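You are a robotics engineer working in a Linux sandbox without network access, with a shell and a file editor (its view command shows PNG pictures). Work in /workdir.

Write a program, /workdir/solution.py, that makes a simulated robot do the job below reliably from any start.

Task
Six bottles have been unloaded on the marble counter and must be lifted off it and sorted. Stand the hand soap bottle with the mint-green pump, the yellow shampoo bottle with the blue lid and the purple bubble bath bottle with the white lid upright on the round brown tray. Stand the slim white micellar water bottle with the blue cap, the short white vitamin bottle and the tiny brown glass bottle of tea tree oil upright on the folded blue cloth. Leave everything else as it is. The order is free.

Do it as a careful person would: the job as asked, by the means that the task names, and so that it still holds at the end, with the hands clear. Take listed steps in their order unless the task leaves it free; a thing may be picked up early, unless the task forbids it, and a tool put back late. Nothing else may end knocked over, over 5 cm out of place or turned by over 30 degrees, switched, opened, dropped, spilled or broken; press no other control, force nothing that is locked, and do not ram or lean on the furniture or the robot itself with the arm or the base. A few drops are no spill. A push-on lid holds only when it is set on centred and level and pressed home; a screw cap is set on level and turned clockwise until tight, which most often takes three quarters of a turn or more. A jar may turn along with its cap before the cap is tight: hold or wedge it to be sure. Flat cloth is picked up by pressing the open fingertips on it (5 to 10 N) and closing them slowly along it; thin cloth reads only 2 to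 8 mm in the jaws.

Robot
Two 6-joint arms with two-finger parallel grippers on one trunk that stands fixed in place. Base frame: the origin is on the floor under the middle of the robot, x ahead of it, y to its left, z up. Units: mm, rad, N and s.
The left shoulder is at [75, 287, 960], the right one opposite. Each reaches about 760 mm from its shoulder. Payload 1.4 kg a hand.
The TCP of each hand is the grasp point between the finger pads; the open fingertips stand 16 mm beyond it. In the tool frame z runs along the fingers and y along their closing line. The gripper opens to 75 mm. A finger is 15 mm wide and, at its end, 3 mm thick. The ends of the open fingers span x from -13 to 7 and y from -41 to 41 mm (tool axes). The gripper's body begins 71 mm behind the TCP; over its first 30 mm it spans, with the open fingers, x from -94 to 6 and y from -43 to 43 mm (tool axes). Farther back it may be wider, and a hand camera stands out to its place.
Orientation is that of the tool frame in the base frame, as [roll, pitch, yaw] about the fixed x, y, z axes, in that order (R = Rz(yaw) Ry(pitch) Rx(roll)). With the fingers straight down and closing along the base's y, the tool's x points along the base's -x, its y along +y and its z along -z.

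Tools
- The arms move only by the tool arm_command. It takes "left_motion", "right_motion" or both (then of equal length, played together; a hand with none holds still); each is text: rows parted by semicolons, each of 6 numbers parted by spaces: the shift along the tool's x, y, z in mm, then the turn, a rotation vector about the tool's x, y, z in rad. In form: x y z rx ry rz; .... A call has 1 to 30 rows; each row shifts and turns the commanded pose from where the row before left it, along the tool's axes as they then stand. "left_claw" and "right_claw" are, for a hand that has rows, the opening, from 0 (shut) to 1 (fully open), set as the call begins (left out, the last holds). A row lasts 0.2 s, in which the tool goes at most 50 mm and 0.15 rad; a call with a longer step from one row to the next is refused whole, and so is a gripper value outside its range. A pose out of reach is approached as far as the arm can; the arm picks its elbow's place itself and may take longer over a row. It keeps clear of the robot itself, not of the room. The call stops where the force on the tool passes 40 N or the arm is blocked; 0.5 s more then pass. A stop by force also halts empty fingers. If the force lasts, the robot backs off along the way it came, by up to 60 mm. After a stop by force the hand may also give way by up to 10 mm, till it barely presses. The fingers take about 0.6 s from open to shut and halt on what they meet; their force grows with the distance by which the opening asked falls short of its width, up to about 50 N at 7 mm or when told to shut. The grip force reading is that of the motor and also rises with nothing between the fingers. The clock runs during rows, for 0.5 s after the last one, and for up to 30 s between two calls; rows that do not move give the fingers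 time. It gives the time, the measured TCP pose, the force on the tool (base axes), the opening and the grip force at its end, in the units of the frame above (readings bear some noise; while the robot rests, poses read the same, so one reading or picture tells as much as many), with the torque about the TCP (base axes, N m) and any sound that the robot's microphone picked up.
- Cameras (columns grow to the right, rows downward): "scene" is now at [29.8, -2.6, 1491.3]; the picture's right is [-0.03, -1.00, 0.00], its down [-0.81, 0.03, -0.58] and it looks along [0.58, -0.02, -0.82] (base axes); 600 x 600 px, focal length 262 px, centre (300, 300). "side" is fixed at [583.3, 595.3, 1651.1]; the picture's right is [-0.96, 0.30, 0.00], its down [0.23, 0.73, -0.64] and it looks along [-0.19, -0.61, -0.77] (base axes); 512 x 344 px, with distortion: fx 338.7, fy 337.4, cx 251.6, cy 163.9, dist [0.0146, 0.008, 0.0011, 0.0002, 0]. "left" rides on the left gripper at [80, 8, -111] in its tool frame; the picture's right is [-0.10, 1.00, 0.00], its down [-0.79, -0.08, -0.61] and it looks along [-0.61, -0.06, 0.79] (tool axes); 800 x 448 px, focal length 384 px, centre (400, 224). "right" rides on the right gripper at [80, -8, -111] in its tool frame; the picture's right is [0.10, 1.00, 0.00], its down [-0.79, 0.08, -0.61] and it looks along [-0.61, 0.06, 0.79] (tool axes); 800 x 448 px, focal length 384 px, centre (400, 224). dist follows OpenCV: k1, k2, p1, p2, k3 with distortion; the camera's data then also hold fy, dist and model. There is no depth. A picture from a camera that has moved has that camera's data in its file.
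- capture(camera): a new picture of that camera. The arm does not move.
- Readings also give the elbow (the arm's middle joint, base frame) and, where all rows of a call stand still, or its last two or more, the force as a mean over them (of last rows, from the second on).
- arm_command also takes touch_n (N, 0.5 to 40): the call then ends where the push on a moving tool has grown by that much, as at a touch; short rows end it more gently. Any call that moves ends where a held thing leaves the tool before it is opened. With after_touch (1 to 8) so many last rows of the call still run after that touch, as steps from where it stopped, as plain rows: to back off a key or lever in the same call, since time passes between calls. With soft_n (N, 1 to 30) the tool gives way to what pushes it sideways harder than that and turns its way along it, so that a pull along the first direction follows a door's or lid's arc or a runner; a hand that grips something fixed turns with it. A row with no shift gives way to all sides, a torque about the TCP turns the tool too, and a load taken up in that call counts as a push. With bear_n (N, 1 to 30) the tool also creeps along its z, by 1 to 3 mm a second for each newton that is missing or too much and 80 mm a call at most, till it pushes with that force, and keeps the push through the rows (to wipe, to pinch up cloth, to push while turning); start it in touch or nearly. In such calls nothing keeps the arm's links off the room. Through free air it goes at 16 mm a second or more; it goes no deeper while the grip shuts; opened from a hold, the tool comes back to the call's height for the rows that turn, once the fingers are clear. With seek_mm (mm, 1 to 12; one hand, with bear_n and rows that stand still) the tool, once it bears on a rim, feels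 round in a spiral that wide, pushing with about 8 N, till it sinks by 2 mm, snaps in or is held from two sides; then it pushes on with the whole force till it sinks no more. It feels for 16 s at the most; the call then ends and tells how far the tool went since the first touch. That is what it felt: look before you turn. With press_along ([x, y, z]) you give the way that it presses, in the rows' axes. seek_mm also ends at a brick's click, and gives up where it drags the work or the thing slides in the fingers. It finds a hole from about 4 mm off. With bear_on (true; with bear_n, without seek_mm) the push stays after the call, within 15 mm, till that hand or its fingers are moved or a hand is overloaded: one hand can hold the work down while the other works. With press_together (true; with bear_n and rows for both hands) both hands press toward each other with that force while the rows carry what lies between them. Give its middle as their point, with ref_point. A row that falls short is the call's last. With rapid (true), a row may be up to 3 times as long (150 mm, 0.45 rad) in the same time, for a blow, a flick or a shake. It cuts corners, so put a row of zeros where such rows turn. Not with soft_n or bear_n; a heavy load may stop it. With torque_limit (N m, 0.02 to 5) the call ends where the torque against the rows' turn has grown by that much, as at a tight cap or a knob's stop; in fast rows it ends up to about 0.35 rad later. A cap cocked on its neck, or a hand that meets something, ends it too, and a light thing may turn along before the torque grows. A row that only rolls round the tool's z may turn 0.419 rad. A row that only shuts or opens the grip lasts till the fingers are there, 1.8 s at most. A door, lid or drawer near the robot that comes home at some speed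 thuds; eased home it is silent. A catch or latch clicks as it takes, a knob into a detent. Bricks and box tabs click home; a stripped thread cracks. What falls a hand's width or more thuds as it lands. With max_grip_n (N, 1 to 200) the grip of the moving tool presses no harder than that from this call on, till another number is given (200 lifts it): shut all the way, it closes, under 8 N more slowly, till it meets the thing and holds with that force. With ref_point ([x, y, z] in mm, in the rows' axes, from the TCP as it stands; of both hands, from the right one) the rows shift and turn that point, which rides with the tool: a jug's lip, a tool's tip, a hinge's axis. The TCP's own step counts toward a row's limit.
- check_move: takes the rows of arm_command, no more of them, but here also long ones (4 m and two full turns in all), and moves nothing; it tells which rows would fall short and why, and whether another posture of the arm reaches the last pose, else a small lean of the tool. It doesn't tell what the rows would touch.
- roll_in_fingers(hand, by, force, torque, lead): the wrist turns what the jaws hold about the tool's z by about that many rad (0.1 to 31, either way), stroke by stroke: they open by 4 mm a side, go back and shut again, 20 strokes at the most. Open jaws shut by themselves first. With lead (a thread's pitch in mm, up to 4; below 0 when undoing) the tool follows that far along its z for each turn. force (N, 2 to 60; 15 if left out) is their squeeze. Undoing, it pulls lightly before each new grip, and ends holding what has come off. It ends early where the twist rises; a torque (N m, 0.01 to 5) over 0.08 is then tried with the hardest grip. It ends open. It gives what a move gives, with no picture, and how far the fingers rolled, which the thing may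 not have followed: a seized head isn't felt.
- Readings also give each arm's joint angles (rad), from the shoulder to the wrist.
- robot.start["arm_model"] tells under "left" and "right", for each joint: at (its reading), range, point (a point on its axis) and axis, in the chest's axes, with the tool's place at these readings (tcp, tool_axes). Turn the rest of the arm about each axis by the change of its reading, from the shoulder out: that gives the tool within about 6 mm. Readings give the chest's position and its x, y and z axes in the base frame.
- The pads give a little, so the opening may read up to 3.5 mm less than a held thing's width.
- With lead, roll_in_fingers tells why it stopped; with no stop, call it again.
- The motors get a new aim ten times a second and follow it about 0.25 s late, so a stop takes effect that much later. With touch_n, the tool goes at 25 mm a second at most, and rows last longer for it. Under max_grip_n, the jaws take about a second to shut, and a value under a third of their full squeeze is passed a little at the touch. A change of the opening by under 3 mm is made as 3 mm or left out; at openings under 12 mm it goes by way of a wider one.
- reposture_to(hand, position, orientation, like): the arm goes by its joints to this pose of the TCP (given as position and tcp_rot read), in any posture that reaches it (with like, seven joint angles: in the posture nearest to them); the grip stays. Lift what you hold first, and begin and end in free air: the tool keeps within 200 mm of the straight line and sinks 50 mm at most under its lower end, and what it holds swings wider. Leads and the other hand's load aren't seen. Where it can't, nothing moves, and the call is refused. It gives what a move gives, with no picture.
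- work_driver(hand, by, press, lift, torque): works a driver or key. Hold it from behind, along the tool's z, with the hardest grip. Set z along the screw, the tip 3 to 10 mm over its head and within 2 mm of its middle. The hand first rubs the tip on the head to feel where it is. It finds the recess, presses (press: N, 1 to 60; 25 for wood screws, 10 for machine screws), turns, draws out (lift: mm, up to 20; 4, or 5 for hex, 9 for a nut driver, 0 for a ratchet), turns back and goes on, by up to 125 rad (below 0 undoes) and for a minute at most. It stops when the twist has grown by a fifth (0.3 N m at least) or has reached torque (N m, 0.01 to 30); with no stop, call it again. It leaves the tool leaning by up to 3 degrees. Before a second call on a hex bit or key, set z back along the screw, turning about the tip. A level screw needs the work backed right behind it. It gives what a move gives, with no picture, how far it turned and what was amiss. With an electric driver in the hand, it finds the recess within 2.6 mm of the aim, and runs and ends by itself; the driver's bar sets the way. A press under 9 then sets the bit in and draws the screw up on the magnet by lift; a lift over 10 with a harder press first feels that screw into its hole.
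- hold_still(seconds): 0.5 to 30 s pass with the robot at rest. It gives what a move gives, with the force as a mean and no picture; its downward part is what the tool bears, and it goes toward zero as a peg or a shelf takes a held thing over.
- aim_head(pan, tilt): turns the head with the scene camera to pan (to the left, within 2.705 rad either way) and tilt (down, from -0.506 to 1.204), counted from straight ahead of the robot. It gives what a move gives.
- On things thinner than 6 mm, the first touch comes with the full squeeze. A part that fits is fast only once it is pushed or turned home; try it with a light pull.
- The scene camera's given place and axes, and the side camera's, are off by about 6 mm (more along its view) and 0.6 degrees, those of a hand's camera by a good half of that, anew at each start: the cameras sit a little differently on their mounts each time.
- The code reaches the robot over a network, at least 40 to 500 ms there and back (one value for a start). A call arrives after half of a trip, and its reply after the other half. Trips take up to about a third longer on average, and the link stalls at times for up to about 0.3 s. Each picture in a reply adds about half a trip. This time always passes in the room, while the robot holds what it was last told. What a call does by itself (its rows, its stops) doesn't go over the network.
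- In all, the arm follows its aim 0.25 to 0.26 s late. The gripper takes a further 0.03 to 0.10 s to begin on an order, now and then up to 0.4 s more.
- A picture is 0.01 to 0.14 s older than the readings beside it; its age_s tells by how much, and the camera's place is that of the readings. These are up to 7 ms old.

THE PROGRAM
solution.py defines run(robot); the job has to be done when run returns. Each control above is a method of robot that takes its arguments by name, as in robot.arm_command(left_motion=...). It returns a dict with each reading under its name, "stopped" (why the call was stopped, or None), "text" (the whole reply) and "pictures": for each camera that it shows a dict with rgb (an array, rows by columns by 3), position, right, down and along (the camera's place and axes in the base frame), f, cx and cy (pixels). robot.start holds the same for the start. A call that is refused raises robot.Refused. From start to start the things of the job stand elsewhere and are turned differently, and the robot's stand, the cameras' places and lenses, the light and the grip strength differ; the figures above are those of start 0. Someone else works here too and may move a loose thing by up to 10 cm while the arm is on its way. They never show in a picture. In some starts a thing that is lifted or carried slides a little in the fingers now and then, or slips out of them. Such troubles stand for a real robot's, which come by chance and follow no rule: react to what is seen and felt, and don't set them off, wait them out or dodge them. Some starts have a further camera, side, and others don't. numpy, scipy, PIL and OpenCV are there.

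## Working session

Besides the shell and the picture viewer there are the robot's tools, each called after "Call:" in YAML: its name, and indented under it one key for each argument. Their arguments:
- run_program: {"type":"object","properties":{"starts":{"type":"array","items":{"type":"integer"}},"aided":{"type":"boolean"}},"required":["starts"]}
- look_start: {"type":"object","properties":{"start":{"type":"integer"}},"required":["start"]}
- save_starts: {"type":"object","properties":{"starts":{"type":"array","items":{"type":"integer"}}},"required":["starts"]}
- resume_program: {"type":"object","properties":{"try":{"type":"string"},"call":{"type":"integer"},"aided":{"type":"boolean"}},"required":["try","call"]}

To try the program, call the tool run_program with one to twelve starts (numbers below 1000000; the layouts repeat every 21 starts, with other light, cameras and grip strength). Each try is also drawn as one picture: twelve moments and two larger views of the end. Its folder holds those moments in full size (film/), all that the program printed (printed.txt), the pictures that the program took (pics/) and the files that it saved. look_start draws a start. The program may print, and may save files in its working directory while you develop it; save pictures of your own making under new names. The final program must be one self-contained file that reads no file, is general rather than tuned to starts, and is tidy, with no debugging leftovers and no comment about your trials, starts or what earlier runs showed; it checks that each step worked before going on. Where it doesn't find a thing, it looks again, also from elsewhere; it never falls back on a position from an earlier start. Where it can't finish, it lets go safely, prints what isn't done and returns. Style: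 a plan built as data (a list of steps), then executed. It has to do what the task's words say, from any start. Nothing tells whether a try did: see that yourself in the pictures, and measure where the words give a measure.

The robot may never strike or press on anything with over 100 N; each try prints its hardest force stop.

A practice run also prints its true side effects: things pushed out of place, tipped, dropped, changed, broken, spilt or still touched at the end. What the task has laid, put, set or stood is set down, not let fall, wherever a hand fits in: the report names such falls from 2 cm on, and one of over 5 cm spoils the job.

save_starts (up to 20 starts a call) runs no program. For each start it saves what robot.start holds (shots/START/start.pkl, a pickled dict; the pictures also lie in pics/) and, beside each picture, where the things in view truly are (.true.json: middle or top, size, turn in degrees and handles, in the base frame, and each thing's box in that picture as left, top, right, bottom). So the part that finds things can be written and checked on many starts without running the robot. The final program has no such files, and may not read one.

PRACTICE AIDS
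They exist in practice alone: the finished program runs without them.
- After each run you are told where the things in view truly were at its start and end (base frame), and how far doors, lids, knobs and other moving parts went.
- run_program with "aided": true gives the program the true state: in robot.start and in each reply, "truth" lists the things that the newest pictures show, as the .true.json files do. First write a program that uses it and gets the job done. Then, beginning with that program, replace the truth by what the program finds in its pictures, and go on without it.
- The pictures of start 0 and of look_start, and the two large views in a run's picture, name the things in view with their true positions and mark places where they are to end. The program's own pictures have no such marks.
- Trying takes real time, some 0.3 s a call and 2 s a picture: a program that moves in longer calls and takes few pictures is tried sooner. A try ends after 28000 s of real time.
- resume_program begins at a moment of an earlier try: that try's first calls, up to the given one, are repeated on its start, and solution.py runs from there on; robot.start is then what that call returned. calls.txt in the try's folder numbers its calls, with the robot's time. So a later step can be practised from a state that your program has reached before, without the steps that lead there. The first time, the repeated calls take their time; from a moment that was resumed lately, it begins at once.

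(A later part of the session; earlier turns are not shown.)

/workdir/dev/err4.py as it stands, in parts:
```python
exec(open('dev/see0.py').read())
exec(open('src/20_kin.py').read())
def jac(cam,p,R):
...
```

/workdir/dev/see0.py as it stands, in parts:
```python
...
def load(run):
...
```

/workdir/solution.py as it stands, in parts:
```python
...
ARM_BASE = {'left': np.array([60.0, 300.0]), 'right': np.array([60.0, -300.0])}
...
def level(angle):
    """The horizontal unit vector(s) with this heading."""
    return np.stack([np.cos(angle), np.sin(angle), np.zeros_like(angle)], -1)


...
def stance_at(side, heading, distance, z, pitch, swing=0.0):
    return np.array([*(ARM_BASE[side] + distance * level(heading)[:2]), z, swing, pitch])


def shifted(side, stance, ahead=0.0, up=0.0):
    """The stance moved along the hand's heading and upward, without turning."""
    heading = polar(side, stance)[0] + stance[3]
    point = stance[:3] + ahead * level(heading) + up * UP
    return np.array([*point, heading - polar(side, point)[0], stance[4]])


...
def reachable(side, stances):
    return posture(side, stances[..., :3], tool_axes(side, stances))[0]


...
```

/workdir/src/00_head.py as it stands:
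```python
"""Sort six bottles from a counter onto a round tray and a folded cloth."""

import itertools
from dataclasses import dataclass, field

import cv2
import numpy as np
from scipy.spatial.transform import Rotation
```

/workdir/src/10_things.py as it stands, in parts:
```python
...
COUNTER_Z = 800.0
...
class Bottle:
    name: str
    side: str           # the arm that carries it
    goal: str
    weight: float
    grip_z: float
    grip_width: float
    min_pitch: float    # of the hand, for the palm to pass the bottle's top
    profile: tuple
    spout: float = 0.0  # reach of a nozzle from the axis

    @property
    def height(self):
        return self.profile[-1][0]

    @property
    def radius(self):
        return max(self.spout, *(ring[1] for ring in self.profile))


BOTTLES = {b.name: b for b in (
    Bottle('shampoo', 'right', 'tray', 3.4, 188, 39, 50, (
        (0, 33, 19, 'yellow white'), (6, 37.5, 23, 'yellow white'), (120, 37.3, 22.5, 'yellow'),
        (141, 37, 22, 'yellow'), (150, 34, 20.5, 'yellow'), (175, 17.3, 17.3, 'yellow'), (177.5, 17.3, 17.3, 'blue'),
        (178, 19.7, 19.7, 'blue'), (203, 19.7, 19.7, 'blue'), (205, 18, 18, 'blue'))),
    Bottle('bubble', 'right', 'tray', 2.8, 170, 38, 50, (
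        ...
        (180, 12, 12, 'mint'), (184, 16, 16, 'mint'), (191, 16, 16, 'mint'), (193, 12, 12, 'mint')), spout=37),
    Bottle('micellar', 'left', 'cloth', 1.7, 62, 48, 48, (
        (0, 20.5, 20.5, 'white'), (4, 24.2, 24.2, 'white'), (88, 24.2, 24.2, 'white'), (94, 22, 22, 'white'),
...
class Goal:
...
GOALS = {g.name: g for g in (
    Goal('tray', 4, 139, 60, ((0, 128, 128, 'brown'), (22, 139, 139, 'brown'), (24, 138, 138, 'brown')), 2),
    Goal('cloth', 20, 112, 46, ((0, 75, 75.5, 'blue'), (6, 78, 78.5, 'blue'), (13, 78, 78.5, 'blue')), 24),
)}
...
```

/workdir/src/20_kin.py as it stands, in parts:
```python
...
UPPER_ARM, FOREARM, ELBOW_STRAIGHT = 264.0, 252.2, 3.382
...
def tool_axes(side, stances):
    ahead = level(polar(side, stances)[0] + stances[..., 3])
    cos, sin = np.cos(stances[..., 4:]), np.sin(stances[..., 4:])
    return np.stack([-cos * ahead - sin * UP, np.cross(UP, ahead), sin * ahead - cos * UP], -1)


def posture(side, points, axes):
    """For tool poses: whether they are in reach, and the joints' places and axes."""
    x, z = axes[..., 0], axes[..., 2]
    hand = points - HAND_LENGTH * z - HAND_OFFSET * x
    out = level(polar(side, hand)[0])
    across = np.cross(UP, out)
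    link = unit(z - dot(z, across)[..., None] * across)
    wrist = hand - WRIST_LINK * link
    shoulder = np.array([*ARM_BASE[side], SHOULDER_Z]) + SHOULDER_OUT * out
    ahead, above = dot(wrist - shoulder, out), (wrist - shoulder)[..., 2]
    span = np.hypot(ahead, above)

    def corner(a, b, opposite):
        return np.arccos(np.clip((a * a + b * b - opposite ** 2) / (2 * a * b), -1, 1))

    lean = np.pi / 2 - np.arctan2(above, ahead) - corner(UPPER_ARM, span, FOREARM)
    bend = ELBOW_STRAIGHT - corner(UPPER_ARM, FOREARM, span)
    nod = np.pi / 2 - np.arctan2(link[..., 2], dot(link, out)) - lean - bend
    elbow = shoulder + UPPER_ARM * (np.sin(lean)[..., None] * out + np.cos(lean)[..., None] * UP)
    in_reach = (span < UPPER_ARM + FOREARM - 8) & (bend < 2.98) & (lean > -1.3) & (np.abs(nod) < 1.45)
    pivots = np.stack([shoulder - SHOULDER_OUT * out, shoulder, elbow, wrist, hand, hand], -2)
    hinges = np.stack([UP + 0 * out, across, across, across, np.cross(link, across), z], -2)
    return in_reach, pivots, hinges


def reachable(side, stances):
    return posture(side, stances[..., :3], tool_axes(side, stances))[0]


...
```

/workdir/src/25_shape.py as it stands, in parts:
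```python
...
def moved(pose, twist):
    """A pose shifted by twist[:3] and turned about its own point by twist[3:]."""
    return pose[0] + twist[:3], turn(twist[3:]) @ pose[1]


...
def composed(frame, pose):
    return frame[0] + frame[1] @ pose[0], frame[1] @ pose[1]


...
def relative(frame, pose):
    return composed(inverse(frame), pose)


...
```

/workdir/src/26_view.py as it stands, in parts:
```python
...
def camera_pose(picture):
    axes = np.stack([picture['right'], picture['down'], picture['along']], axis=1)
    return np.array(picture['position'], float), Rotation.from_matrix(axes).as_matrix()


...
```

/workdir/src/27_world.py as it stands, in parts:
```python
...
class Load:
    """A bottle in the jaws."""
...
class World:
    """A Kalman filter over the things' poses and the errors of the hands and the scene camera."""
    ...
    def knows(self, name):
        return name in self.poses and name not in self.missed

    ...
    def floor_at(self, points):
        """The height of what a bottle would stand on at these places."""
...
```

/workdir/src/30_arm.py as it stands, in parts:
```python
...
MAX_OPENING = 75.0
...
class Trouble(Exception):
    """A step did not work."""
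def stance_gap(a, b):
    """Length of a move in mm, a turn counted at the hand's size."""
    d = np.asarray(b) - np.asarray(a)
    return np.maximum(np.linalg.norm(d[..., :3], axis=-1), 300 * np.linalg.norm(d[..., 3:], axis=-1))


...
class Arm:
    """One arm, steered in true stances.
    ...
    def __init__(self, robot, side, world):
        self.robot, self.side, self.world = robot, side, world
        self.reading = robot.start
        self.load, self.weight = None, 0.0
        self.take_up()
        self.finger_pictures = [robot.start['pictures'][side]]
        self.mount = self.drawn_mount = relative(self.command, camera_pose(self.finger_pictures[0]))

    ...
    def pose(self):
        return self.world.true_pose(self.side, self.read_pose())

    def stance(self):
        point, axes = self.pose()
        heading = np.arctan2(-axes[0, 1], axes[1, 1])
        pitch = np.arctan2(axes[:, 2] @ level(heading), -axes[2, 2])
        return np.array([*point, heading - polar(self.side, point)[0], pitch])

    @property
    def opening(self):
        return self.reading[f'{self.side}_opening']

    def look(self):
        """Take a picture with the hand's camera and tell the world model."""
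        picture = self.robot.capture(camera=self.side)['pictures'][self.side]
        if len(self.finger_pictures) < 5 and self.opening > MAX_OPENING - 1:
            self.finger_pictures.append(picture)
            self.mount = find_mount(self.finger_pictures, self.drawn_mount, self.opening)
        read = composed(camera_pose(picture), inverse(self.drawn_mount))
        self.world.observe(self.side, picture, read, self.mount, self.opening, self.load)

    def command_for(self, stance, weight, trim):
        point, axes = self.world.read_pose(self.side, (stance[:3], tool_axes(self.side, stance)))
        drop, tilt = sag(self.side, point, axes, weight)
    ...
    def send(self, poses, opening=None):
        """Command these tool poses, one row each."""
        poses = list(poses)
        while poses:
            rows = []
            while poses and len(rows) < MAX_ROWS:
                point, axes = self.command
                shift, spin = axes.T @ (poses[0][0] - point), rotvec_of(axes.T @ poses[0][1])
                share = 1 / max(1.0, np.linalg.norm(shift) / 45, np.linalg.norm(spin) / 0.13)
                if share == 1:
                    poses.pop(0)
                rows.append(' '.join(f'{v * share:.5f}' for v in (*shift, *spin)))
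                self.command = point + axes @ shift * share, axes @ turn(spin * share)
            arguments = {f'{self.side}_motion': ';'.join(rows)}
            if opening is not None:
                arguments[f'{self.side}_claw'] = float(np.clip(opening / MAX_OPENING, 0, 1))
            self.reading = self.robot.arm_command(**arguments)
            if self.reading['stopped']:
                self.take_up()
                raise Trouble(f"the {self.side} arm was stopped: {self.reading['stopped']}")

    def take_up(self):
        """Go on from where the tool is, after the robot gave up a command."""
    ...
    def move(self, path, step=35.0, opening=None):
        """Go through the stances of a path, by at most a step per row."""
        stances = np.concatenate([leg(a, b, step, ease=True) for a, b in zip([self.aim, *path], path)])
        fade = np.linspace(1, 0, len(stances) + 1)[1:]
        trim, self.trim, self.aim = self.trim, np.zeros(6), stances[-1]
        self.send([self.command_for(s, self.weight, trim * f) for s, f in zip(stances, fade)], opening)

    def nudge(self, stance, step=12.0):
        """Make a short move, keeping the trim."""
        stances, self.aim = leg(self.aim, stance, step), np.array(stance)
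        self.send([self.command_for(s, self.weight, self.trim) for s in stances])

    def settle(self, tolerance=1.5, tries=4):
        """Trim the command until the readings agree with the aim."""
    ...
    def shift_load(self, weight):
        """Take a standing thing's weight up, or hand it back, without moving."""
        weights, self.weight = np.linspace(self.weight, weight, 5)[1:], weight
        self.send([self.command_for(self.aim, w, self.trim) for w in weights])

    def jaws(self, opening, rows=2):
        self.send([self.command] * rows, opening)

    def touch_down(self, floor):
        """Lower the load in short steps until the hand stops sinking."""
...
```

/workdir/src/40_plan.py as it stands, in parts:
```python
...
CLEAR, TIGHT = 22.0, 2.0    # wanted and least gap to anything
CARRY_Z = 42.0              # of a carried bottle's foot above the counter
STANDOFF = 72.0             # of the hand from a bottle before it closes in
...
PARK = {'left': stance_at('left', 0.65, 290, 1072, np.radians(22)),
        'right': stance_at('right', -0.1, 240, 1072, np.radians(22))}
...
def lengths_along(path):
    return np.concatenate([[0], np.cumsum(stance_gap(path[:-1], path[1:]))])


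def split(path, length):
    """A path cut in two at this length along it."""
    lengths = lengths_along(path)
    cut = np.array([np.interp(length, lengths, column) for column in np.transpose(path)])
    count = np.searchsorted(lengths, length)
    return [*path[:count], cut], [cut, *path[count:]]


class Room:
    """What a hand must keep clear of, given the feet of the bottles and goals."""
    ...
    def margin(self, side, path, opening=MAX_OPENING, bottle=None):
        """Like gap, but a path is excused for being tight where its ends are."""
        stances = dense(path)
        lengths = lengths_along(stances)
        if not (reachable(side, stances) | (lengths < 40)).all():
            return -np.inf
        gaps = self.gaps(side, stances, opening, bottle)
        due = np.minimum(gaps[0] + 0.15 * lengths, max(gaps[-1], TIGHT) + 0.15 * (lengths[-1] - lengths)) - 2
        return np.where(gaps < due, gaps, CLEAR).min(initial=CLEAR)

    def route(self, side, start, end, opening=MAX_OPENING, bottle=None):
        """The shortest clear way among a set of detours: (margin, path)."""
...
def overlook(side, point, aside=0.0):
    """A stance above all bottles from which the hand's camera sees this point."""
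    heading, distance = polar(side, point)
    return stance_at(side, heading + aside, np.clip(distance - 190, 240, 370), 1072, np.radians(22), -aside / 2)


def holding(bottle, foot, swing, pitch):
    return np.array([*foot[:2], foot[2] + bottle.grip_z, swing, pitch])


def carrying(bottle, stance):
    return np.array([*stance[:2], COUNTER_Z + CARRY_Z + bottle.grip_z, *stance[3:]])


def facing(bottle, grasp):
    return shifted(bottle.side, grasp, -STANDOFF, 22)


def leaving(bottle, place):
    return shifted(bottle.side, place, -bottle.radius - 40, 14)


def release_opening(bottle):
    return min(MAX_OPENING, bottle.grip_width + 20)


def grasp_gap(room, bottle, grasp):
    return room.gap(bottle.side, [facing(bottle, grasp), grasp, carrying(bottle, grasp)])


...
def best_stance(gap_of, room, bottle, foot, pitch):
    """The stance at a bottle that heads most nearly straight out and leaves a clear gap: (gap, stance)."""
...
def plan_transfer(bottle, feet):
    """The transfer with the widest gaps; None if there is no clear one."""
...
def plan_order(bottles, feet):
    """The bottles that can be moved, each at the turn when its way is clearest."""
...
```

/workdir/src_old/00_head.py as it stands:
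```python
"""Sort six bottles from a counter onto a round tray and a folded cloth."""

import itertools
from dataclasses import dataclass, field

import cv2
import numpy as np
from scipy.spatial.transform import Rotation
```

```bash
cd /workdir; python3 - <<'E'
import re
p='src/10_things.py'; s=open(p).read()
s=s.replace("    side: str           # the arm that carries it\n","")
s=s.replace("'right', 'tray',","'tray',").replace("'left', 'cloth',","'cloth',")
s=s.replace("""    @property
    def height(self):
        return self.profile[-1][0]
""","""    @property
    def side(self):
        return GOALS[self.goal].side

    @property
    def height(self):
        return self.profile[-1][0]
""")
s=s.replace("""    name: str
    floor: float""","""    name: str
    side: str           # the arm that fills it
    floor: float""")
s=s.replace("Goal('tray', ","Goal('tray', 'right', ").replace("Goal('cloth', ","Goal('cloth', 'left', ")
open(p,'w').write(s)
p='src/40_plan.py'; s=open(p).read()
s=s.replace("CARRY_Z = 42.0","CARRY_Z = 40.0")
s=s.replace('''    """A path cut in two at this length along it."""
    lengths = lengths_along(path)
''','''    """A path cut in two at this length along it; a short rest stays with the first part."""
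    lengths = lengths_along(path)
    if lengths[-1] < 1.3 * length:
        return path, []
''')
open(p,'w').write(s)
p='src/30_arm.py'; s=open(p).read()
s=s.replace("""            self.reading = self.robot.arm_command(**arguments)
""","""            try:
                self.reading = self.robot.arm_command(**arguments)
            except self.robot.Refused as refusal:
                self.command = sent
                raise Trouble(f'the {self.side} arm refused a move: {refusal}') from refusal
""").replace("            rows = []\n","            rows, sent = [], self.command\n")
open(p,'w').write(s)
p='src/00_head.py'; s=open(p).read()
s=s.replace("from dataclasses import dataclass, field\n","from contextlib import suppress\nfrom dataclasses import dataclass\nfrom typing import Callable\n")
open(p,'w').write(s)
E
cat > src/50_job.py <<'E'
# --------------------------------------------------------------------------
# The steps of the job
# --------------------------------------------------------------------------

SLIDE_LIMIT = 9.0       # a bottle that has slid farther in the lift is gripped anew
MAX_GRIPS, MAX_ROUNDS = 5, 14


class Job:
    """The robot, what it knows, and the steps that plans are made of. A step raises Trouble if it fails."""

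    def __init__(self, robot):
        self.robot, self.world = robot, World()
        self.arms = {side: Arm(robot, side, self.world) for side in ARM_BASE}
        self.arm = self.arms['left']    # the one at work
        self.transfer = None
        self.between_fingers = None
        self.grips = dict.fromkeys(BOTTLES, 0)

    def execute(self, plan):
        """Run the steps of a plan until one fails; tells whether all were done."""
        for step in plan:
            try:
                step.action(self, step.subject)
            except Trouble as trouble:
                print(f'{step} failed: {trouble}')
                self.let_go()
                return False
        return True

    # What is known

    def feet(self):
        return {name: self.world.foot(name) for name in self.world.poses}

    def lost(self):
        return [name for name in SHAPES if not self.world.knows(name)]

    def in_place(self, bottle):
        if not (self.world.knows(bottle.name) and self.world.knows(bottle.goal)):
            return False
        offset = self.world.foot(bottle.name) - self.world.foot(bottle.goal)
        return np.linalg.norm(offset[:2]) < GOALS[bottle.goal].spread + 18

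    def undone(self):
        return [bottle for bottle in BOTTLES.values() if not self.in_place(bottle)]

    def movable(self):
        return [bottle for bottle in self.undone() if self.grips[bottle.name] < MAX_GRIPS
                and self.world.knows(bottle.name) and self.world.knows(bottle.goal)]

    def need(self, *names):
        for name in names:
            if not self.world.knows(name):
                raise Trouble(f'the {name} is not where it was')

    def grasp(self, bottle):
        """The planned grasp, at the place where the bottle was last seen."""
        self.need(bottle.name)
        planned = self.transfer.grasp
        grasp = holding(bottle, self.world.foot(bottle.name), *planned[3:])
        if stance_gap(grasp, planned) > 20:
            raise Trouble('the bottle has moved')
        return grasp

    # Looking

    def travel(self, side, stance):
        """Take an empty hand to a stance by a clear way, with the other arm parked."""
        if side != self.arm.side:
            self.travel(self.arm.side, PARK[self.arm.side])
            self.arm = self.arms[side]
        if stance_gap(self.arm.aim, stance) > 1:
            self.arm.move(self.clear_route(stance)[1:], opening=MAX_OPENING)

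    def clear_route(self, stance):
        margin, path = Room(self.feet()).route(self.arm.side, self.arm.aim, stance)
        if margin < TIGHT:
            raise Trouble('there is no clear way')
        return path

    def survey_from(self, lookout):
        self.travel(lookout.side, lookout.stance)
        self.arm.look()

    def search_from(self, lookout):
        if self.lost():
            self.survey_from(lookout)

    def search_from_above(self, camera):
        if self.lost():
            self.park(self.arm.side)
            picture = self.robot.capture(camera=camera)['pictures'][camera]
            self.world.observe(camera, picture, camera_pose(picture), (np.zeros(3), np.eye(3)))

    def inspect(self, goal):
        """Look at a goal until each bottle that should stand on it has been seen."""
        unseen = {bottle.name for bottle in BOTTLES.values() if bottle.goal == goal.name and self.in_place(bottle)}
        for aside in (0.0, 0.35, -0.35):
            if unseen:
                self.travel(goal.side, overlook(goal.side, self.world.foot(goal.name), aside))
                self.arm.look()
                unseen -= set(self.world.seen)
        self.world.missed |= unseen & set(self.world.poses)

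    def park(self, side):
        self.travel(side, PARK[side])

    # Moving a bottle

    def size_up(self, bottle):
        """Look at a bottle from above and choose how to take it and where to stand it."""
        self.need(bottle.name)
        self.travel(bottle.side, overlook(bottle.side, self.world.foot(bottle.name)))
        self.arm.look()
        self.need(bottle.name, bottle.goal)
        self.transfer = plan_transfer(bottle, self.feet())
        if self.transfer is None:
            raise Trouble('there is no room to move it')

    def approach(self, bottle):
        """Come to face a bottle, with looks on the way in case something is moved."""
        path = self.clear_route(facing(bottle, self.grasp(bottle)))
        while path:
            if Room(self.feet()).margin(bottle.side, path) < TIGHT:
                raise Trouble('something is in the way')
            part, path = split(path, max(60, 0.45 * lengths_along(path)[-1]))
            self.arm.move(part[1:])
            self.arm.look()
            self.grasp(bottle)

    def grip(self, bottle):
        arm = self.arm
        self.grips[bottle.name] += 1
        self.between_fingers = bottle
        arm.move([shifted(arm.side, self.grasp(bottle), -45, 8)], 20)
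        arm.settle()
        arm.look()
        grasp = self.grasp(bottle)
        if bottle.name not in self.world.seen or grasp_gap(Room(self.feet(), bottle.name), bottle, grasp) < TIGHT:
            raise Trouble('the bottle is hidden or hemmed in')
        arm.nudge(grasp)
        arm.settle()
        arm.jaws(0, rows=3)
        if abs(arm.opening - bottle.grip_width) > 8:
            raise Trouble(f'the jaws shut to {arm.opening:.0f} mm')
        foot, axes = relative(arm.pose(), self.world.poses.pop(bottle.name))
        arm.load = Load(bottle, (foot - [0, (foot + bottle.grip_z * axes[:, 2])[1], 0], axes))

    def check_load(self):
        if self.arm.opening < 10:
            raise Trouble('the bottle has slipped out')
        self.arm.look()

    def lift(self, bottle):
        arm = self.arm
        arm.shift_load(bottle.weight)
        arm.move([carrying(bottle, arm.aim)], 12)
        self.check_load()
        if arm.load.slide > SLIDE_LIMIT or abs(arm.opening - bottle.grip_width) > 8:
            raise Trouble('the bottle has slid in the jaws')

    def carry(self, bottle):
        """Take the load to above its place in stages, with a look after each."""
        arm, path, spot = self.arm, None, np.zeros(3)
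        for _ in range(20):
            self.need(bottle.goal)
            room, hang = Room(self.feet()), np.array([0, 0, arm.load.grip_z - bottle.grip_z, 0, 0])
            new_spot = self.world.foot(bottle.goal) + self.transfer.offset
            if np.linalg.norm(new_spot - spot) > 8 or path and room.margin(arm.side, path, arm.opening, bottle) < TIGHT:
                spot = new_spot
                gap, place = best_stance(place_gap, room, bottle, spot, arm.aim[4])
                margin, path = room.route(arm.side, arm.aim - hang, carrying(bottle, place), arm.opening, bottle)
                if min(gap, margin) < TIGHT:
                    raise Trouble('there is no clear way to its place')
            if not path:
                return
            part, path = split(path, 110)
            arm.move([stance + hang for stance in part[1:]], 20)
            arm.settle(3.0, tries=2)
            self.check_load()
        raise Trouble('its place keeps changing')

    def set_down(self, bottle):
        self.arm.touch_down(self.world.floor_at(self.arm.aim[:3]))
        self.release(bottle)

    def release(self, bottle):
        arm = self.arm
        if arm.load:
            self.world.put(bottle.name, composed(arm.pose(), arm.load.pose_now), 6)
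            arm.load = None
            arm.shift_load(0.0)
        arm.jaws(arm.opening + 7)
        arm.jaws(max(arm.opening, release_opening(bottle)))

    def back_off(self, bottle):
        self.between_fingers = None
        self.arm.move([leaving(bottle, self.arm.aim)], 15)
        self.arm.look()

    def withdraw(self, bottle):
        self.back_off(bottle)
        if not self.in_place(bottle):
            raise Trouble('the bottle does not stand in its place')

    def put_back(self, bottle):
        """Lower the load where it is if the ground is even there, or else where it came from."""
        arm = self.arm
        floors = self.world.floor_at(arm.aim[:3] + (bottle.radius + 15) * level(np.arange(0, 6.3, 0.4)))
        if np.ptp(floors) > 0 or arm.aim[2] - arm.load.grip_z > COUNTER_Z + CARRY_Z + 20:
            hang = np.array([0, 0, arm.load.grip_z - bottle.grip_z, 0, 0])
            start = carrying(bottle, self.transfer.grasp)
            margin, path = Room(self.feet()).route(arm.side, arm.aim - hang, start, arm.opening, bottle)
            if margin >= TIGHT:
                arm.move([stance + hang for stance in path[1:]], 20)
        arm.touch_down(self.world.floor_at(arm.aim[:3]))

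    def let_go(self):
        """Free the hand safely after a failed step."""
        bottle = self.between_fingers
        if bottle is None:
            return
        if self.arm.load and self.arm.opening > 10:
            with suppress(Trouble):
                self.put_back(bottle)
        for action in (self.release, self.back_off):
            with suppress(Trouble):
                action(bottle)


# --------------------------------------------------------------------------
# The plans
# --------------------------------------------------------------------------

@dataclass(frozen=True)
class Lookout:
    """A place above all bottles from which a hand's camera sees a part of the counter."""
    side: str
    heading: float
    distance: float = 240.0
    pitch: float = 19.0

    @property
    def name(self):
        return f'{self.side} hand'

    @property
    def stance(self):
        return stance_at(self.side, self.heading, self.distance, 1072, np.radians(self.pitch))


@dataclass(frozen=True)
class Step:
    action: Callable
    subject: object

    def __str__(self):
        return f"{self.action.__name__.replace('_', ' ')} ({getattr(self.subject, 'name', self.subject)})"


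SURVEY = [Step(Job.survey_from, Lookout(side, heading))
          for side, headings in (('left', (-0.5, -0.15, 0.3)), ('right', (-0.1, 0.25, 0.6))) for heading in headings]

SEARCH = [Step(Job.search_from, Lookout(side, heading, distance, pitch))
          for distance, pitch in ((350, 22), (240, 19), (260, 36))
          for side, headings in (('right', (-0.25, 0.1, 0.45, 0.8)), ('left', (-0.75, -0.35, 0.05, 0.45)))
          for heading in headings] + [Step(Job.search_from_above, 'scene')]

TRANSFER = (Job.size_up, Job.approach, Job.grip, Job.lift, Job.carry, Job.set_down, Job.withdraw)


def sorting_plan(order):
    """Move these bottles one after the other, then look over both goals."""
    transfers = [Step(action, bottle) for bottle in order for action in TRANSFER]
    return transfers + [Step(Job.inspect, goal) for goal in GOALS.values()]


def run(robot):
    job, idle_rounds = Job(robot), 0
    try:
        job.execute(SURVEY)
        for _ in range(MAX_ROUNDS):
            job.execute(SEARCH)
            order = plan_order(job.movable(), job.feet())
            idle_rounds += not order
            if job.execute(sorting_plan(order)) and not job.undone() or idle_rounds == 2:
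                break
    finally:
        job.let_go()
        job.execute([Step(Job.park, job.arm.side)])
    for bottle in job.undone():
        print(f'Not done: the {bottle.name} bottle does not stand on the {bottle.goal}.')
    if not job.undone():
        print('All six bottles stand in their places.')
E
cat > dev/wrap.py <<'E'


# ---- dev wrapper
import pickle,time,traceback
_out=open('out.txt','w'); _print=print
def log(*a): _out.write(' '.join(str(x) for x in a)+'\n'); _out.flush()
def print(*a): log('PRINT',*a); _print(*a)
np.set_printoptions(precision=1,suppress=True,linewidth=200)
TN={'soap':'hand soap bottle','shampoo':'junior shampoo bottle','bubble':'bubble bath bottle','micellar':'micellar water bottle','vitamin':'pill bottle','oil':'oil dropper bottle','tray':'round tray','cloth':'folded cleaning cloth'}
class Spy:
    def __init__(s,robot): s.r=robot; s.Refused=robot.Refused; s.log=[]; s.T={}; s.tag=''; s.job=None; s.fresh=set(); s.upd(robot.start); s.start=s.strip(robot.start); s.last=s.start; s.head=dict(s.start,pictures={c:{a:b for a,b in p.items() if a!='rgb'} for c,p in s.start['pictures'].items()},truth=robot.start.get('truth'))
    def strip(s,r): return {k:v for k,v in r.items() if k!='truth'}
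    def upd(s,r):
        s.fresh=set()
        for t in r.get('truth',[]):
            n=next((k for k,v in TN.items() if v==t['name']),t['name'])
            if 'centre' not in t:
                if n!='tray': continue
                t=dict(t,centre=[*t['top'][:2],812.],foot_top_z=[800.,824.])
            o=s.T.get(n); held=s.job and (s.job.between_fingers and s.job.between_fingers.name==n or s.tag.endswith('(%s)'%n) and s.tag.startswith(('withdraw','set down')))
            if o and n not in('lid','pump collar','soap pump') and 'flip' not in n and not held and np.linalg.norm(np.array(o['centre'])-t['centre'])>6: log('   MOVED',len(s.log),n,o['centre'],t['centre'],t.get('tilt'),'at',s.tag,s.last['left_position'],s.last['right_position'])
            s.T[n]=t; s.fresh.add(n)
    def arm_command(s,**k):
        r=s.r.arm_command(**k); s.last=s.strip(r); s.log.append(dict(s.last,args=k,tag=s.tag))
        extra=[l for l in r['text'].split('\n') if not l.startswith(('left','right','chest','time','head'))]
        if extra: log('   TEXT',len(s.log),extra)
        return s.last
    def capture(s,camera):
        r=s.r.capture(camera=camera); q=dict(r); q['tag']=s.tag; q['cam']=camera
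        q['pictures']={c:{a:b for a,b in p.items() if a!='rgb'} for c,p in r['pictures'].items()}; s.log.append(q); s.upd(r); return s.strip(r)
S=None
_observe=World.observe
def observe(W,camera,picture,read,mount,opening=None,load=None):
    before=pickle.dumps((W.__dict__,load and (load.bottle.name,load.pose,load.slide))); t0=time.process_time()
    r=_observe(W,camera,picture,read,mount,opening,load); dt=time.process_time()-t0
    S.log[-1]['obs']=dict(before=before,read=read,mount=mount,opening=opening)
    def one(n):
        if n not in W.poses: return n[:3]+'?'
        e='%.0f'%np.linalg.norm(W.foot(n)[:2]-S.T[n]['centre'][:2]) if n in S.T else ''
        return n[:3]+('!' if n in W.missed else '=' if n in W.seen else '~')+e
    x=''; b=S.job.between_fingers or S.job.transfer and S.job.transfer.bottle
    if b and b.name in W.seen: x+=' m%.2f/%.2f'%(W.seen[b.name].edge,W.seen[b.name].colour)
    if load:
        n=load.bottle.name; p=composed(S.job.arm.pose(),load.pose_now); x+=' slide %.1f open %.1f foot %.0f'%(load.slide,opening,p[0][2]-800)
        if n in S.T: x+=' true %.0f tilt %s dxy %s'%(S.T[n]['foot_top_z'][0]-800,S.T[n]['tilt'],p[0][:2]-S.T[n]['centre'][:2])
    log('%3d %-22s %.1fs'%(len(S.log),S.tag,dt),' '.join(one(n) for n in SHAPES)+x); return r
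World.observe=observe
_execute=Job.execute
def execute(job,plan):
    S.job=job
    def tagged(step):
        def f(j,x): S.tag=str(step); return step.action(j,x)
        f.__name__=step.action.__name__; return Step(f,step.subject)
    return _execute(job,[tagged(s) for s in plan])
Job.execute=execute
_touch=Arm.touch_down
def touch(a,floor):
    c=floor+a.load.grip_z; n=len(S.log); _touch(a,floor); log('    down in',len(S.log)-n,'at %.1f'%(a.stance()[2]-c),'force',a.reading[a.side+'_contact_force'])
Arm.touch_down=touch
_run=run
def run(robot):
    global S; S=Spy(robot)
    try: _run(S)
    except Exception: log(traceback.format_exc()); raise
    finally:
        pickle.dump((S.head,S.log),open('log.pkl','wb'))
        log('END',len(S.log),'calls, time',S.last['time'],' '.join('%s %.0f/%s'%(n[:3],np.linalg.norm(np.subtract(S.T[n]['centre'],S.T[b.goal]['centre'])[:2]),S.T[n]['tilt']) for n,b in BOTTLES.items() if n in S.T))
E
cat src/*.py dev/wrap.py > solution.py; python3 -c "
import os; os.chdir('/tmp'); exec(open('/workdir/solution.py').read())
print([bool(reachable(s.subject.side,s.subject.stance)) for s in SURVEY+SEARCH[:-1]], [reachable(s,PARK[s]) for s in PARK])
print([reachable('left',overlook('left',np.array([x,300,0]),a)) for x in (380,500,700) for a in (0,.35,-.35)])"
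```

```text
[True, True, True, True, True, True, True, True, True, True, True, True, True, True, True, True, True, True, True, True, True, True, True, True, True, True, True, True, True, True] [np.True_, np.True_]
[np.True_, np.True_, np.True_, np.True_, np.True_, np.True_, np.True_, np.True_, np.True_]
```

Call:
run_program:
  starts: [3,13]
  aided: true

```text
start 3: the program ran to its end; ended at 0 s after 0 calls; force stops 0; side effects: none; picture: runs/007_start3/film.png
truly, at the start (base frame, mm): hand soap bottle middle [620.0, -300.0, 867.0], turned -90.0 degrees; round tray top [680.0, -90.0, 804.0], turned -90.0 degrees; junior shampoo bottle middle [535.0, -334.0, 897.0], turned -93.0 degrees; bubble bath bottle middle [456.0, -77.0, 888.0], turned -64.0 degrees; oil dropper bottle middle [480.0, 100.0, 840.0], turned -90.0 degrees; folded cleaning cloth middle [689.0, 177.0, 810.0], turned 7.0 degrees; pill bottle middle [475.0, 217.0, 848.0], turned 93.0 degrees; micellar water bottle middle [603.0, 482.0, 866.0], turned 71.0 degrees; lid middle [475.0, 217.0, 890.0], turned 93.0 degrees; lid middle [480.0, 100.0, 874.0], turned -90.0 degrees; room lights switch middle [404.0, -548.0, 1200.0], turned to 5.0 degrees (shut -5.0, open 5.0); bubble bath bottle flip lid middle [456.0, -77.0, 980.0], turned to -0.0 degrees (shut 0.0, open 150.0); junior shampoo bottle flip lid middle [535.0, -334.0, 1000.0], turned to -0.0 degrees (shut 0.0, open 150.0); basin downlight switch middle [490.0, -548.0, 1200.0], turned to 5.0 degrees (shut -5.0, open 5.0); right towel ring middle [348.0, -440.0, 657.0], turned to 0.0 degrees (shut 0.0, open 90.0); soap pump middle [619.0, -298.0, 976.0], slid to -0.0 (shut 0.0, open 12.0)
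truly, at the end (base frame, mm): hand soap bottle middle [620.0, -300.0, 867.0], turned -90.0 degrees; round tray top [680.0, -90.0, 804.0], turned -90.0 degrees; junior shampoo bottle middle [535.0, -334.0, 897.0], turned -93.0 degrees; bubble bath bottle middle [456.0, -77.0, 888.0], turned -64.0 degrees; oil dropper bottle middle [480.0, 100.0, 840.0], turned -90.0 degrees; folded cleaning cloth middle [689.0, 177.0, 810.0], turned 7.0 degrees; pill bottle middle [475.0, 217.0, 848.0], turned 93.0 degrees; micellar water bottle middle [603.0, 482.0, 866.0], turned 71.0 degrees; lid middle [475.0, 217.0, 890.0], turned 93.0 degrees; lid middle [480.0, 100.0, 874.0], turned -90.0 degrees; room lights switch middle [404.0, -548.0, 1200.0], turned to 5.0 degrees (shut -5.0, open 5.0); bubble bath bottle flip lid middle [456.0, -77.0, 980.0], turned to -0.0 degrees (shut 0.0, open 150.0); junior shampoo bottle flip lid middle [535.0, -334.0, 1000.0], turned to -0.0 degrees (shut 0.0, open 150.0); basin downlight switch middle [490.0, -548.0, 1200.0], turned to 5.0 degrees (shut -5.0, open 5.0); right towel ring middle [348.0, -440.0, 657.0], turned to 0.0 degrees (shut 0.0, open 90.0); soap pump middle [619.0, -298.0, 976.0], slid to -0.0 (shut 0.0, open 12.0)
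truly, parts that move: room lights switch turns from -5 (shut) to 5 (open) degrees: 5 at the start, 5 to 5 on the way, 5 at the end; bubble bath bottle flip lid turns from 0 (shut) to 150 (open) degrees: -0 at the start, -0 to -0 on the way, -0 at the end; junior shampoo bottle flip lid turns from 0 (shut) to 150 (open) degrees: -0 at the start, -0 to -0 on the way, -0 at the end; basin downlight switch turns from -5 (shut) to 5 (open) degrees: 5 at the start, 5 to 5 on the way, 5 at the end; right towel ring turns from 0 (shut) to 90 (open) degrees: 0 at the start, 0 to 0 on the way, 0 at the end; soap pump slides from 0 (shut) to 12 (open) mm: -0 at the start, -0 to -0 on the way, -0 at the end
survey from (left hand) failed: there is no clear way
search from (right hand) failed: there is no clear way
search from (right hand) failed: there is no clear way
park (left) failed: there is no clear way
Not done: the shampoo bottle does not stand on the tray.
Not done: the bubble bottle does not stand on the tray.
Not done: the soap bottle does not stand on the tray.
Not done: the micellar bottle does not stand on the cloth.
Not done: the oil bottle does not stand on the cloth.
Not done: the vitamin bottle does not stand on the cloth.

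start 13: the program ran to its end; ended at 0 s after 0 calls; force stops 0; side effects: none; picture: runs/007_start13/film.png
truly, at the start (base frame, mm): hand soap bottle middle [570.0, -300.0, 867.0], turned -90.0 degrees; round tray top [630.0, -90.0, 804.0], turned -90.0 degrees; junior shampoo bottle middle [395.0, -294.0, 897.0], turned -72.0 degrees; bubble bath bottle middle [421.0, -145.0, 888.0], turned -6.0 degrees; oil dropper bottle middle [430.0, 100.0, 840.0], turned -90.0 degrees; folded cleaning cloth middle [620.0, 170.0, 810.0], turned -90.0 degrees; pill bottle middle [462.0, 307.0, 848.0], turned -131.0 degrees; micellar water bottle middle [551.0, 310.0, 866.0], turned 102.0 degrees; lid middle [430.0, 100.0, 874.0], turned -90.0 degrees; junior shampoo bottle flip lid middle [395.0, -294.0, 1000.0], turned to -0.0 degrees (shut 0.0, open 150.0); lid middle [462.0, 307.0, 890.0], turned -131.0 degrees; basin downlight switch middle [440.0, -548.0, 1200.0], turned to 5.0 degrees (shut -5.0, open 5.0); bubble bath bottle flip lid middle [421.0, -145.0, 980.0], turned to -0.0 degrees (shut 0.0, open 150.0); lid middle [551.0, 310.0, 927.0], turned 102.0 degrees; soap pump middle [569.0, -298.0, 976.0], slid to -0.0 (shut 0.0, open 12.0); pump collar middle [570.0, -300.0, 879.0], turned -90.0 degrees
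truly, at the end (base frame, mm): hand soap bottle middle [570.0, -300.0, 867.0], turned -90.0 degrees; round tray top [630.0, -90.0, 804.0], turned -90.0 degrees; junior shampoo bottle middle [395.0, -294.0, 897.0], turned -72.0 degrees; bubble bath bottle middle [421.0, -145.0, 888.0], turned -6.0 degrees; oil dropper bottle middle [430.0, 100.0, 840.0], turned -90.0 degrees; folded cleaning cloth middle [620.0, 170.0, 810.0], turned -90.0 degrees; pill bottle middle [462.0, 307.0, 848.0], turned -131.0 degrees; micellar water bottle middle [551.0, 310.0, 866.0], turned 102.0 degrees; lid middle [430.0, 100.0, 874.0], turned -90.0 degrees; junior shampoo bottle flip lid middle [395.0, -294.0, 1000.0], turned to -0.0 degrees (shut 0.0, open 150.0); lid middle [462.0, 307.0, 890.0], turned -131.0 degrees; basin downlight switch middle [440.0, -548.0, 1200.0], turned to 5.0 degrees (shut -5.0, open 5.0); bubble bath bottle flip lid middle [421.0, -145.0, 980.0], turned to -0.0 degrees (shut 0.0, open 150.0); lid middle [551.0, 310.0, 927.0], turned 102.0 degrees; soap pump middle [569.0, -298.0, 976.0], slid to -0.0 (shut 0.0, open 12.0); pump collar middle [570.0, -300.0, 879.0], turned -90.0 degrees
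truly, parts that move: junior shampoo bottle flip lid turns from 0 (shut) to 150 (open) degrees: -0 at the start, -0 to -0 on the way, -0 at the end; basin downlight switch turns from -5 (shut) to 5 (open) degrees: 5 at the start, 5 to 5 on the way, 5 at the end; bubble bath bottle flip lid turns from 0 (shut) to 150 (open) degrees: -0 at the start, -0 to -0 on the way, -0 at the end; soap pump slides from 0 (shut) to 12 (open) mm: -0 at the start, -0 to -0 on the way, -0 at the end
survey from (left hand) failed: there is no clear way
search from (right hand) failed: there is no clear way
search from (right hand) failed: there is no clear way
park (left) failed: there is no clear way
Not done: the shampoo bottle does not stand on the tray.
Not done: the bubble bottle does not stand on the tray.
Not done: the soap bottle does not stand on the tray.
Not done: the micellar bottle does not stand on the cloth.
Not done: the oil bottle does not stand on the cloth.
Not done: the vitamin bottle does not stand on the cloth.
```

```bash
cd /workdir; python3 - <<'E'
p='src/20_kin.py'; s=open(p).read()
s=s.replace('''"""For tool poses: whether they are in reach, and the joints' places and axes."""''','''"""For tool poses: the reserve to the joints' stops (1 is ample), and the joints' places and axes."""''')
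s=s.replace("""    in_reach = (span < UPPER_ARM + FOREARM - 8) & (bend < 2.98) & (lean > -1.3) & (np.abs(nod) < 1.45)
""","""    reserve = np.min([(UPPER_ARM + FOREARM - span) / 8, (3.14 - bend) / 0.16, (lean + 1.45) / 0.15,
                      (1.57 - np.abs(nod)) / 0.12], axis=0)
""").replace("return in_reach, pivots, hinges","return reserve, pivots, hinges")
s=s.replace("""def reachable(side, stances):
    return posture(side, stances[..., :3], tool_axes(side, stances))[0]
""","""def reserve_at(side, stances):
    return posture(side, stances[..., :3], tool_axes(side, stances))[0]


def reachable(side, stances):
    return reserve_at(side, stances) > 1
""")
open(p,'w').write(s)
p='src/40_plan.py'; s=open(p).read()
s=s.replace("""        lengths = lengths_along(stances)
        if not (reachable(side, stances) | (lengths < 40)).all():
""","""        lengths, reserves = lengths_along(stances), reserve_at(side, stances)
        if (reserves < min(1, reserves[0], reserves[-1]) - 0.3).any():
""")
open(p,'w').write(s)
E
cat src/*.py dev/wrap.py > solution.py; python3 - <<'E'
import os,pickle; os.chdir('/tmp'); exec(open('/workdir/solution.py').read())
for s in range(21):
    st=pickle.load(open('/workdir/shots/%d/start.pkl'%s,'rb'))
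    class R: start=st
    j=Job(R)
    print(s,[(j.arms[k].aim.round(1),Room({}).route(k,j.arms[k].aim,SURVEY[i].subject.stance)[0],len(Room({}).route(k,j.arms[k].aim,SURVEY[i].subject.stance)[1])) for k,i in(('left',0),('right',3))])
E
```

```text
0 [(array([ 257.9,   92.3, 1024.2,    0.8,    0. ]), np.float64(22.0), 2), (array([ 257.2, -466.1, 1019.7,    0.7,    0. ]), np.float64(22.0), 2)]
1 [(array([ 254.5,   94.8, 1024.3,    0.8,   -0. ]), np.float64(22.0), 2), (array([ 245.5, -484.1, 1022.1,    0.8,   -0. ]), np.float64(22.0), 2)]
2 [(array([ 296.8,  149.8, 1023.9,    0.6,   -0. ]), np.float64(22.0), 2), (array([ 261.8, -461.2, 1021.3,    0.7,    0. ]), np.float64(22.0), 2)]
3 [(array([ 299. ,  142.7, 1023.7,    0.6,   -0. ]), np.float64(22.0), 2), (array([ 272.9, -448. , 1020.4,    0.6,   -0. ]), np.float64(22.0), 2)]
4 [(array([ 255.7,   99.2, 1023.7,    0.8,    0. ]), np.float64(22.0), 2), (array([ 242.1, -481.3, 1022.3,    0.8,   -0. ]), np.float64(22.0), 2)]
5 [(array([ 301.4,  144.6, 1023.9,    0.6,    0. ]), np.float64(22.0), 2), (array([ 271.7, -448.6, 1021.7,    0.6,   -0. ]), np.float64(22.0), 2)]
6 [(array([ 249. ,  110.1, 1024.1,    0.8,   -0. ]), np.float64(22.0), 2), (array([ 266.4, -457. , 1020.5,    0.6,    0. ]), np.float64(22.0), 2)]
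7 [(array([ 253.8,  103.4, 1023.7,    0.8,    0. ]), np.float64(22.0), 2), (array([ 242.4, -480. , 1022.1,    0.8,   -0. ]), np.float64(22.0), 2)]
8 [(array([ 249.7,  106.9, 1023.9,    0.8,   -0. ]), np.float64(22.0), 2), (array([ 271. , -450.4, 1022.1,    0.6,   -0. ]), np.float64(22.0), 2)]
9 [(array([ 258.2,   90.5, 1023.9,    0.8,    0. ]), np.float64(22.0), 2), (array([ 263.8, -459.2, 1021.3,    0.7,   -0. ]), np.float64(22.0), 2)]
10 [(array([ 305.5,  299.8, 1023.2,   -0. ,    0. ]), np.float64(22.0), 2), (array([ 243.9, -485.8, 1021.6,    0.8,   -0. ]), np.float64(22.0), 2)]
11 [(array([ 252.7,  106.4, 1024. ,    0.8,    0. ]), np.float64(22.0), 2), (array([ 265.4, -462.9, 1023. ,    0.7,    0. ]), np.float64(22.0), 2)]
12 [(array([ 282.7,  176.5, 1024.3,    0.5,   -0. ]), np.float64(22.0), 2), (array([ 268.3, -452.1, 1021.9,    0.6,   -0. ]), np.float64(22.0), 2)]
13 [(array([ 300.8,  141. , 1024.4,    0.6,   -0. ]), np.float64(22.0), 2), (array([ 270.1, -451.6, 1022. ,    0.6,    0. ]), np.float64(22.0), 2)]
14 [(array([ 263.4,   66.2, 1024.1,    0.8,   -0. ]), np.float64(22.0), 2), (array([ 249.1, -477.8, 1022.9,    0.8,    0. ]), np.float64(22.0), 2)]
15 [(array([ 258.6,   85.8, 1024.4,    0.8,    0. ]), np.float64(22.0), 2), (array([ 254.7, -469.1, 1022.1,    0.7,   -0. ]), np.float64(22.0), 2)]
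16 [(array([ 253.3,  101.5, 1024.5,    0.8,   -0. ]), np.float64(22.0), 2), (array([ 259.3, -469.3, 1021.1,    0.7,   -0. ]), np.float64(22.0), 2)]
17 [(array([ 251.2,  104.9, 1024.5,    0.8,    0. ]), np.float64(22.0), 2), (array([ 259. , -464.7, 1020.5,    0.7,   -0. ]), np.float64(22.0), 2)]
18 [(array([ 249. ,  112.7, 1024.8,    0.8,   -0. ]), np.float64(22.0), 2), (array([ 249.5, -473.8, 1022.1,    0.7,   -0. ]), np.float64(22.0), 2)]
19 [(array([ 256.9,   95.2, 1023.7,    0.8,    0. ]), np.float64(22.0), 2), (array([ 267.3, -455.9, 1021.6,    0.6,    0. ]), np.float64(22.0), 2)]
20 [(array([ 258. ,   84.1, 1024.2,    0.8,   -0. ]), np.float64(22.0), 2), (array([ 255.5, -473.3, 1023. ,    0.7,    0. ]), np.float64(22.0), 2)]
```

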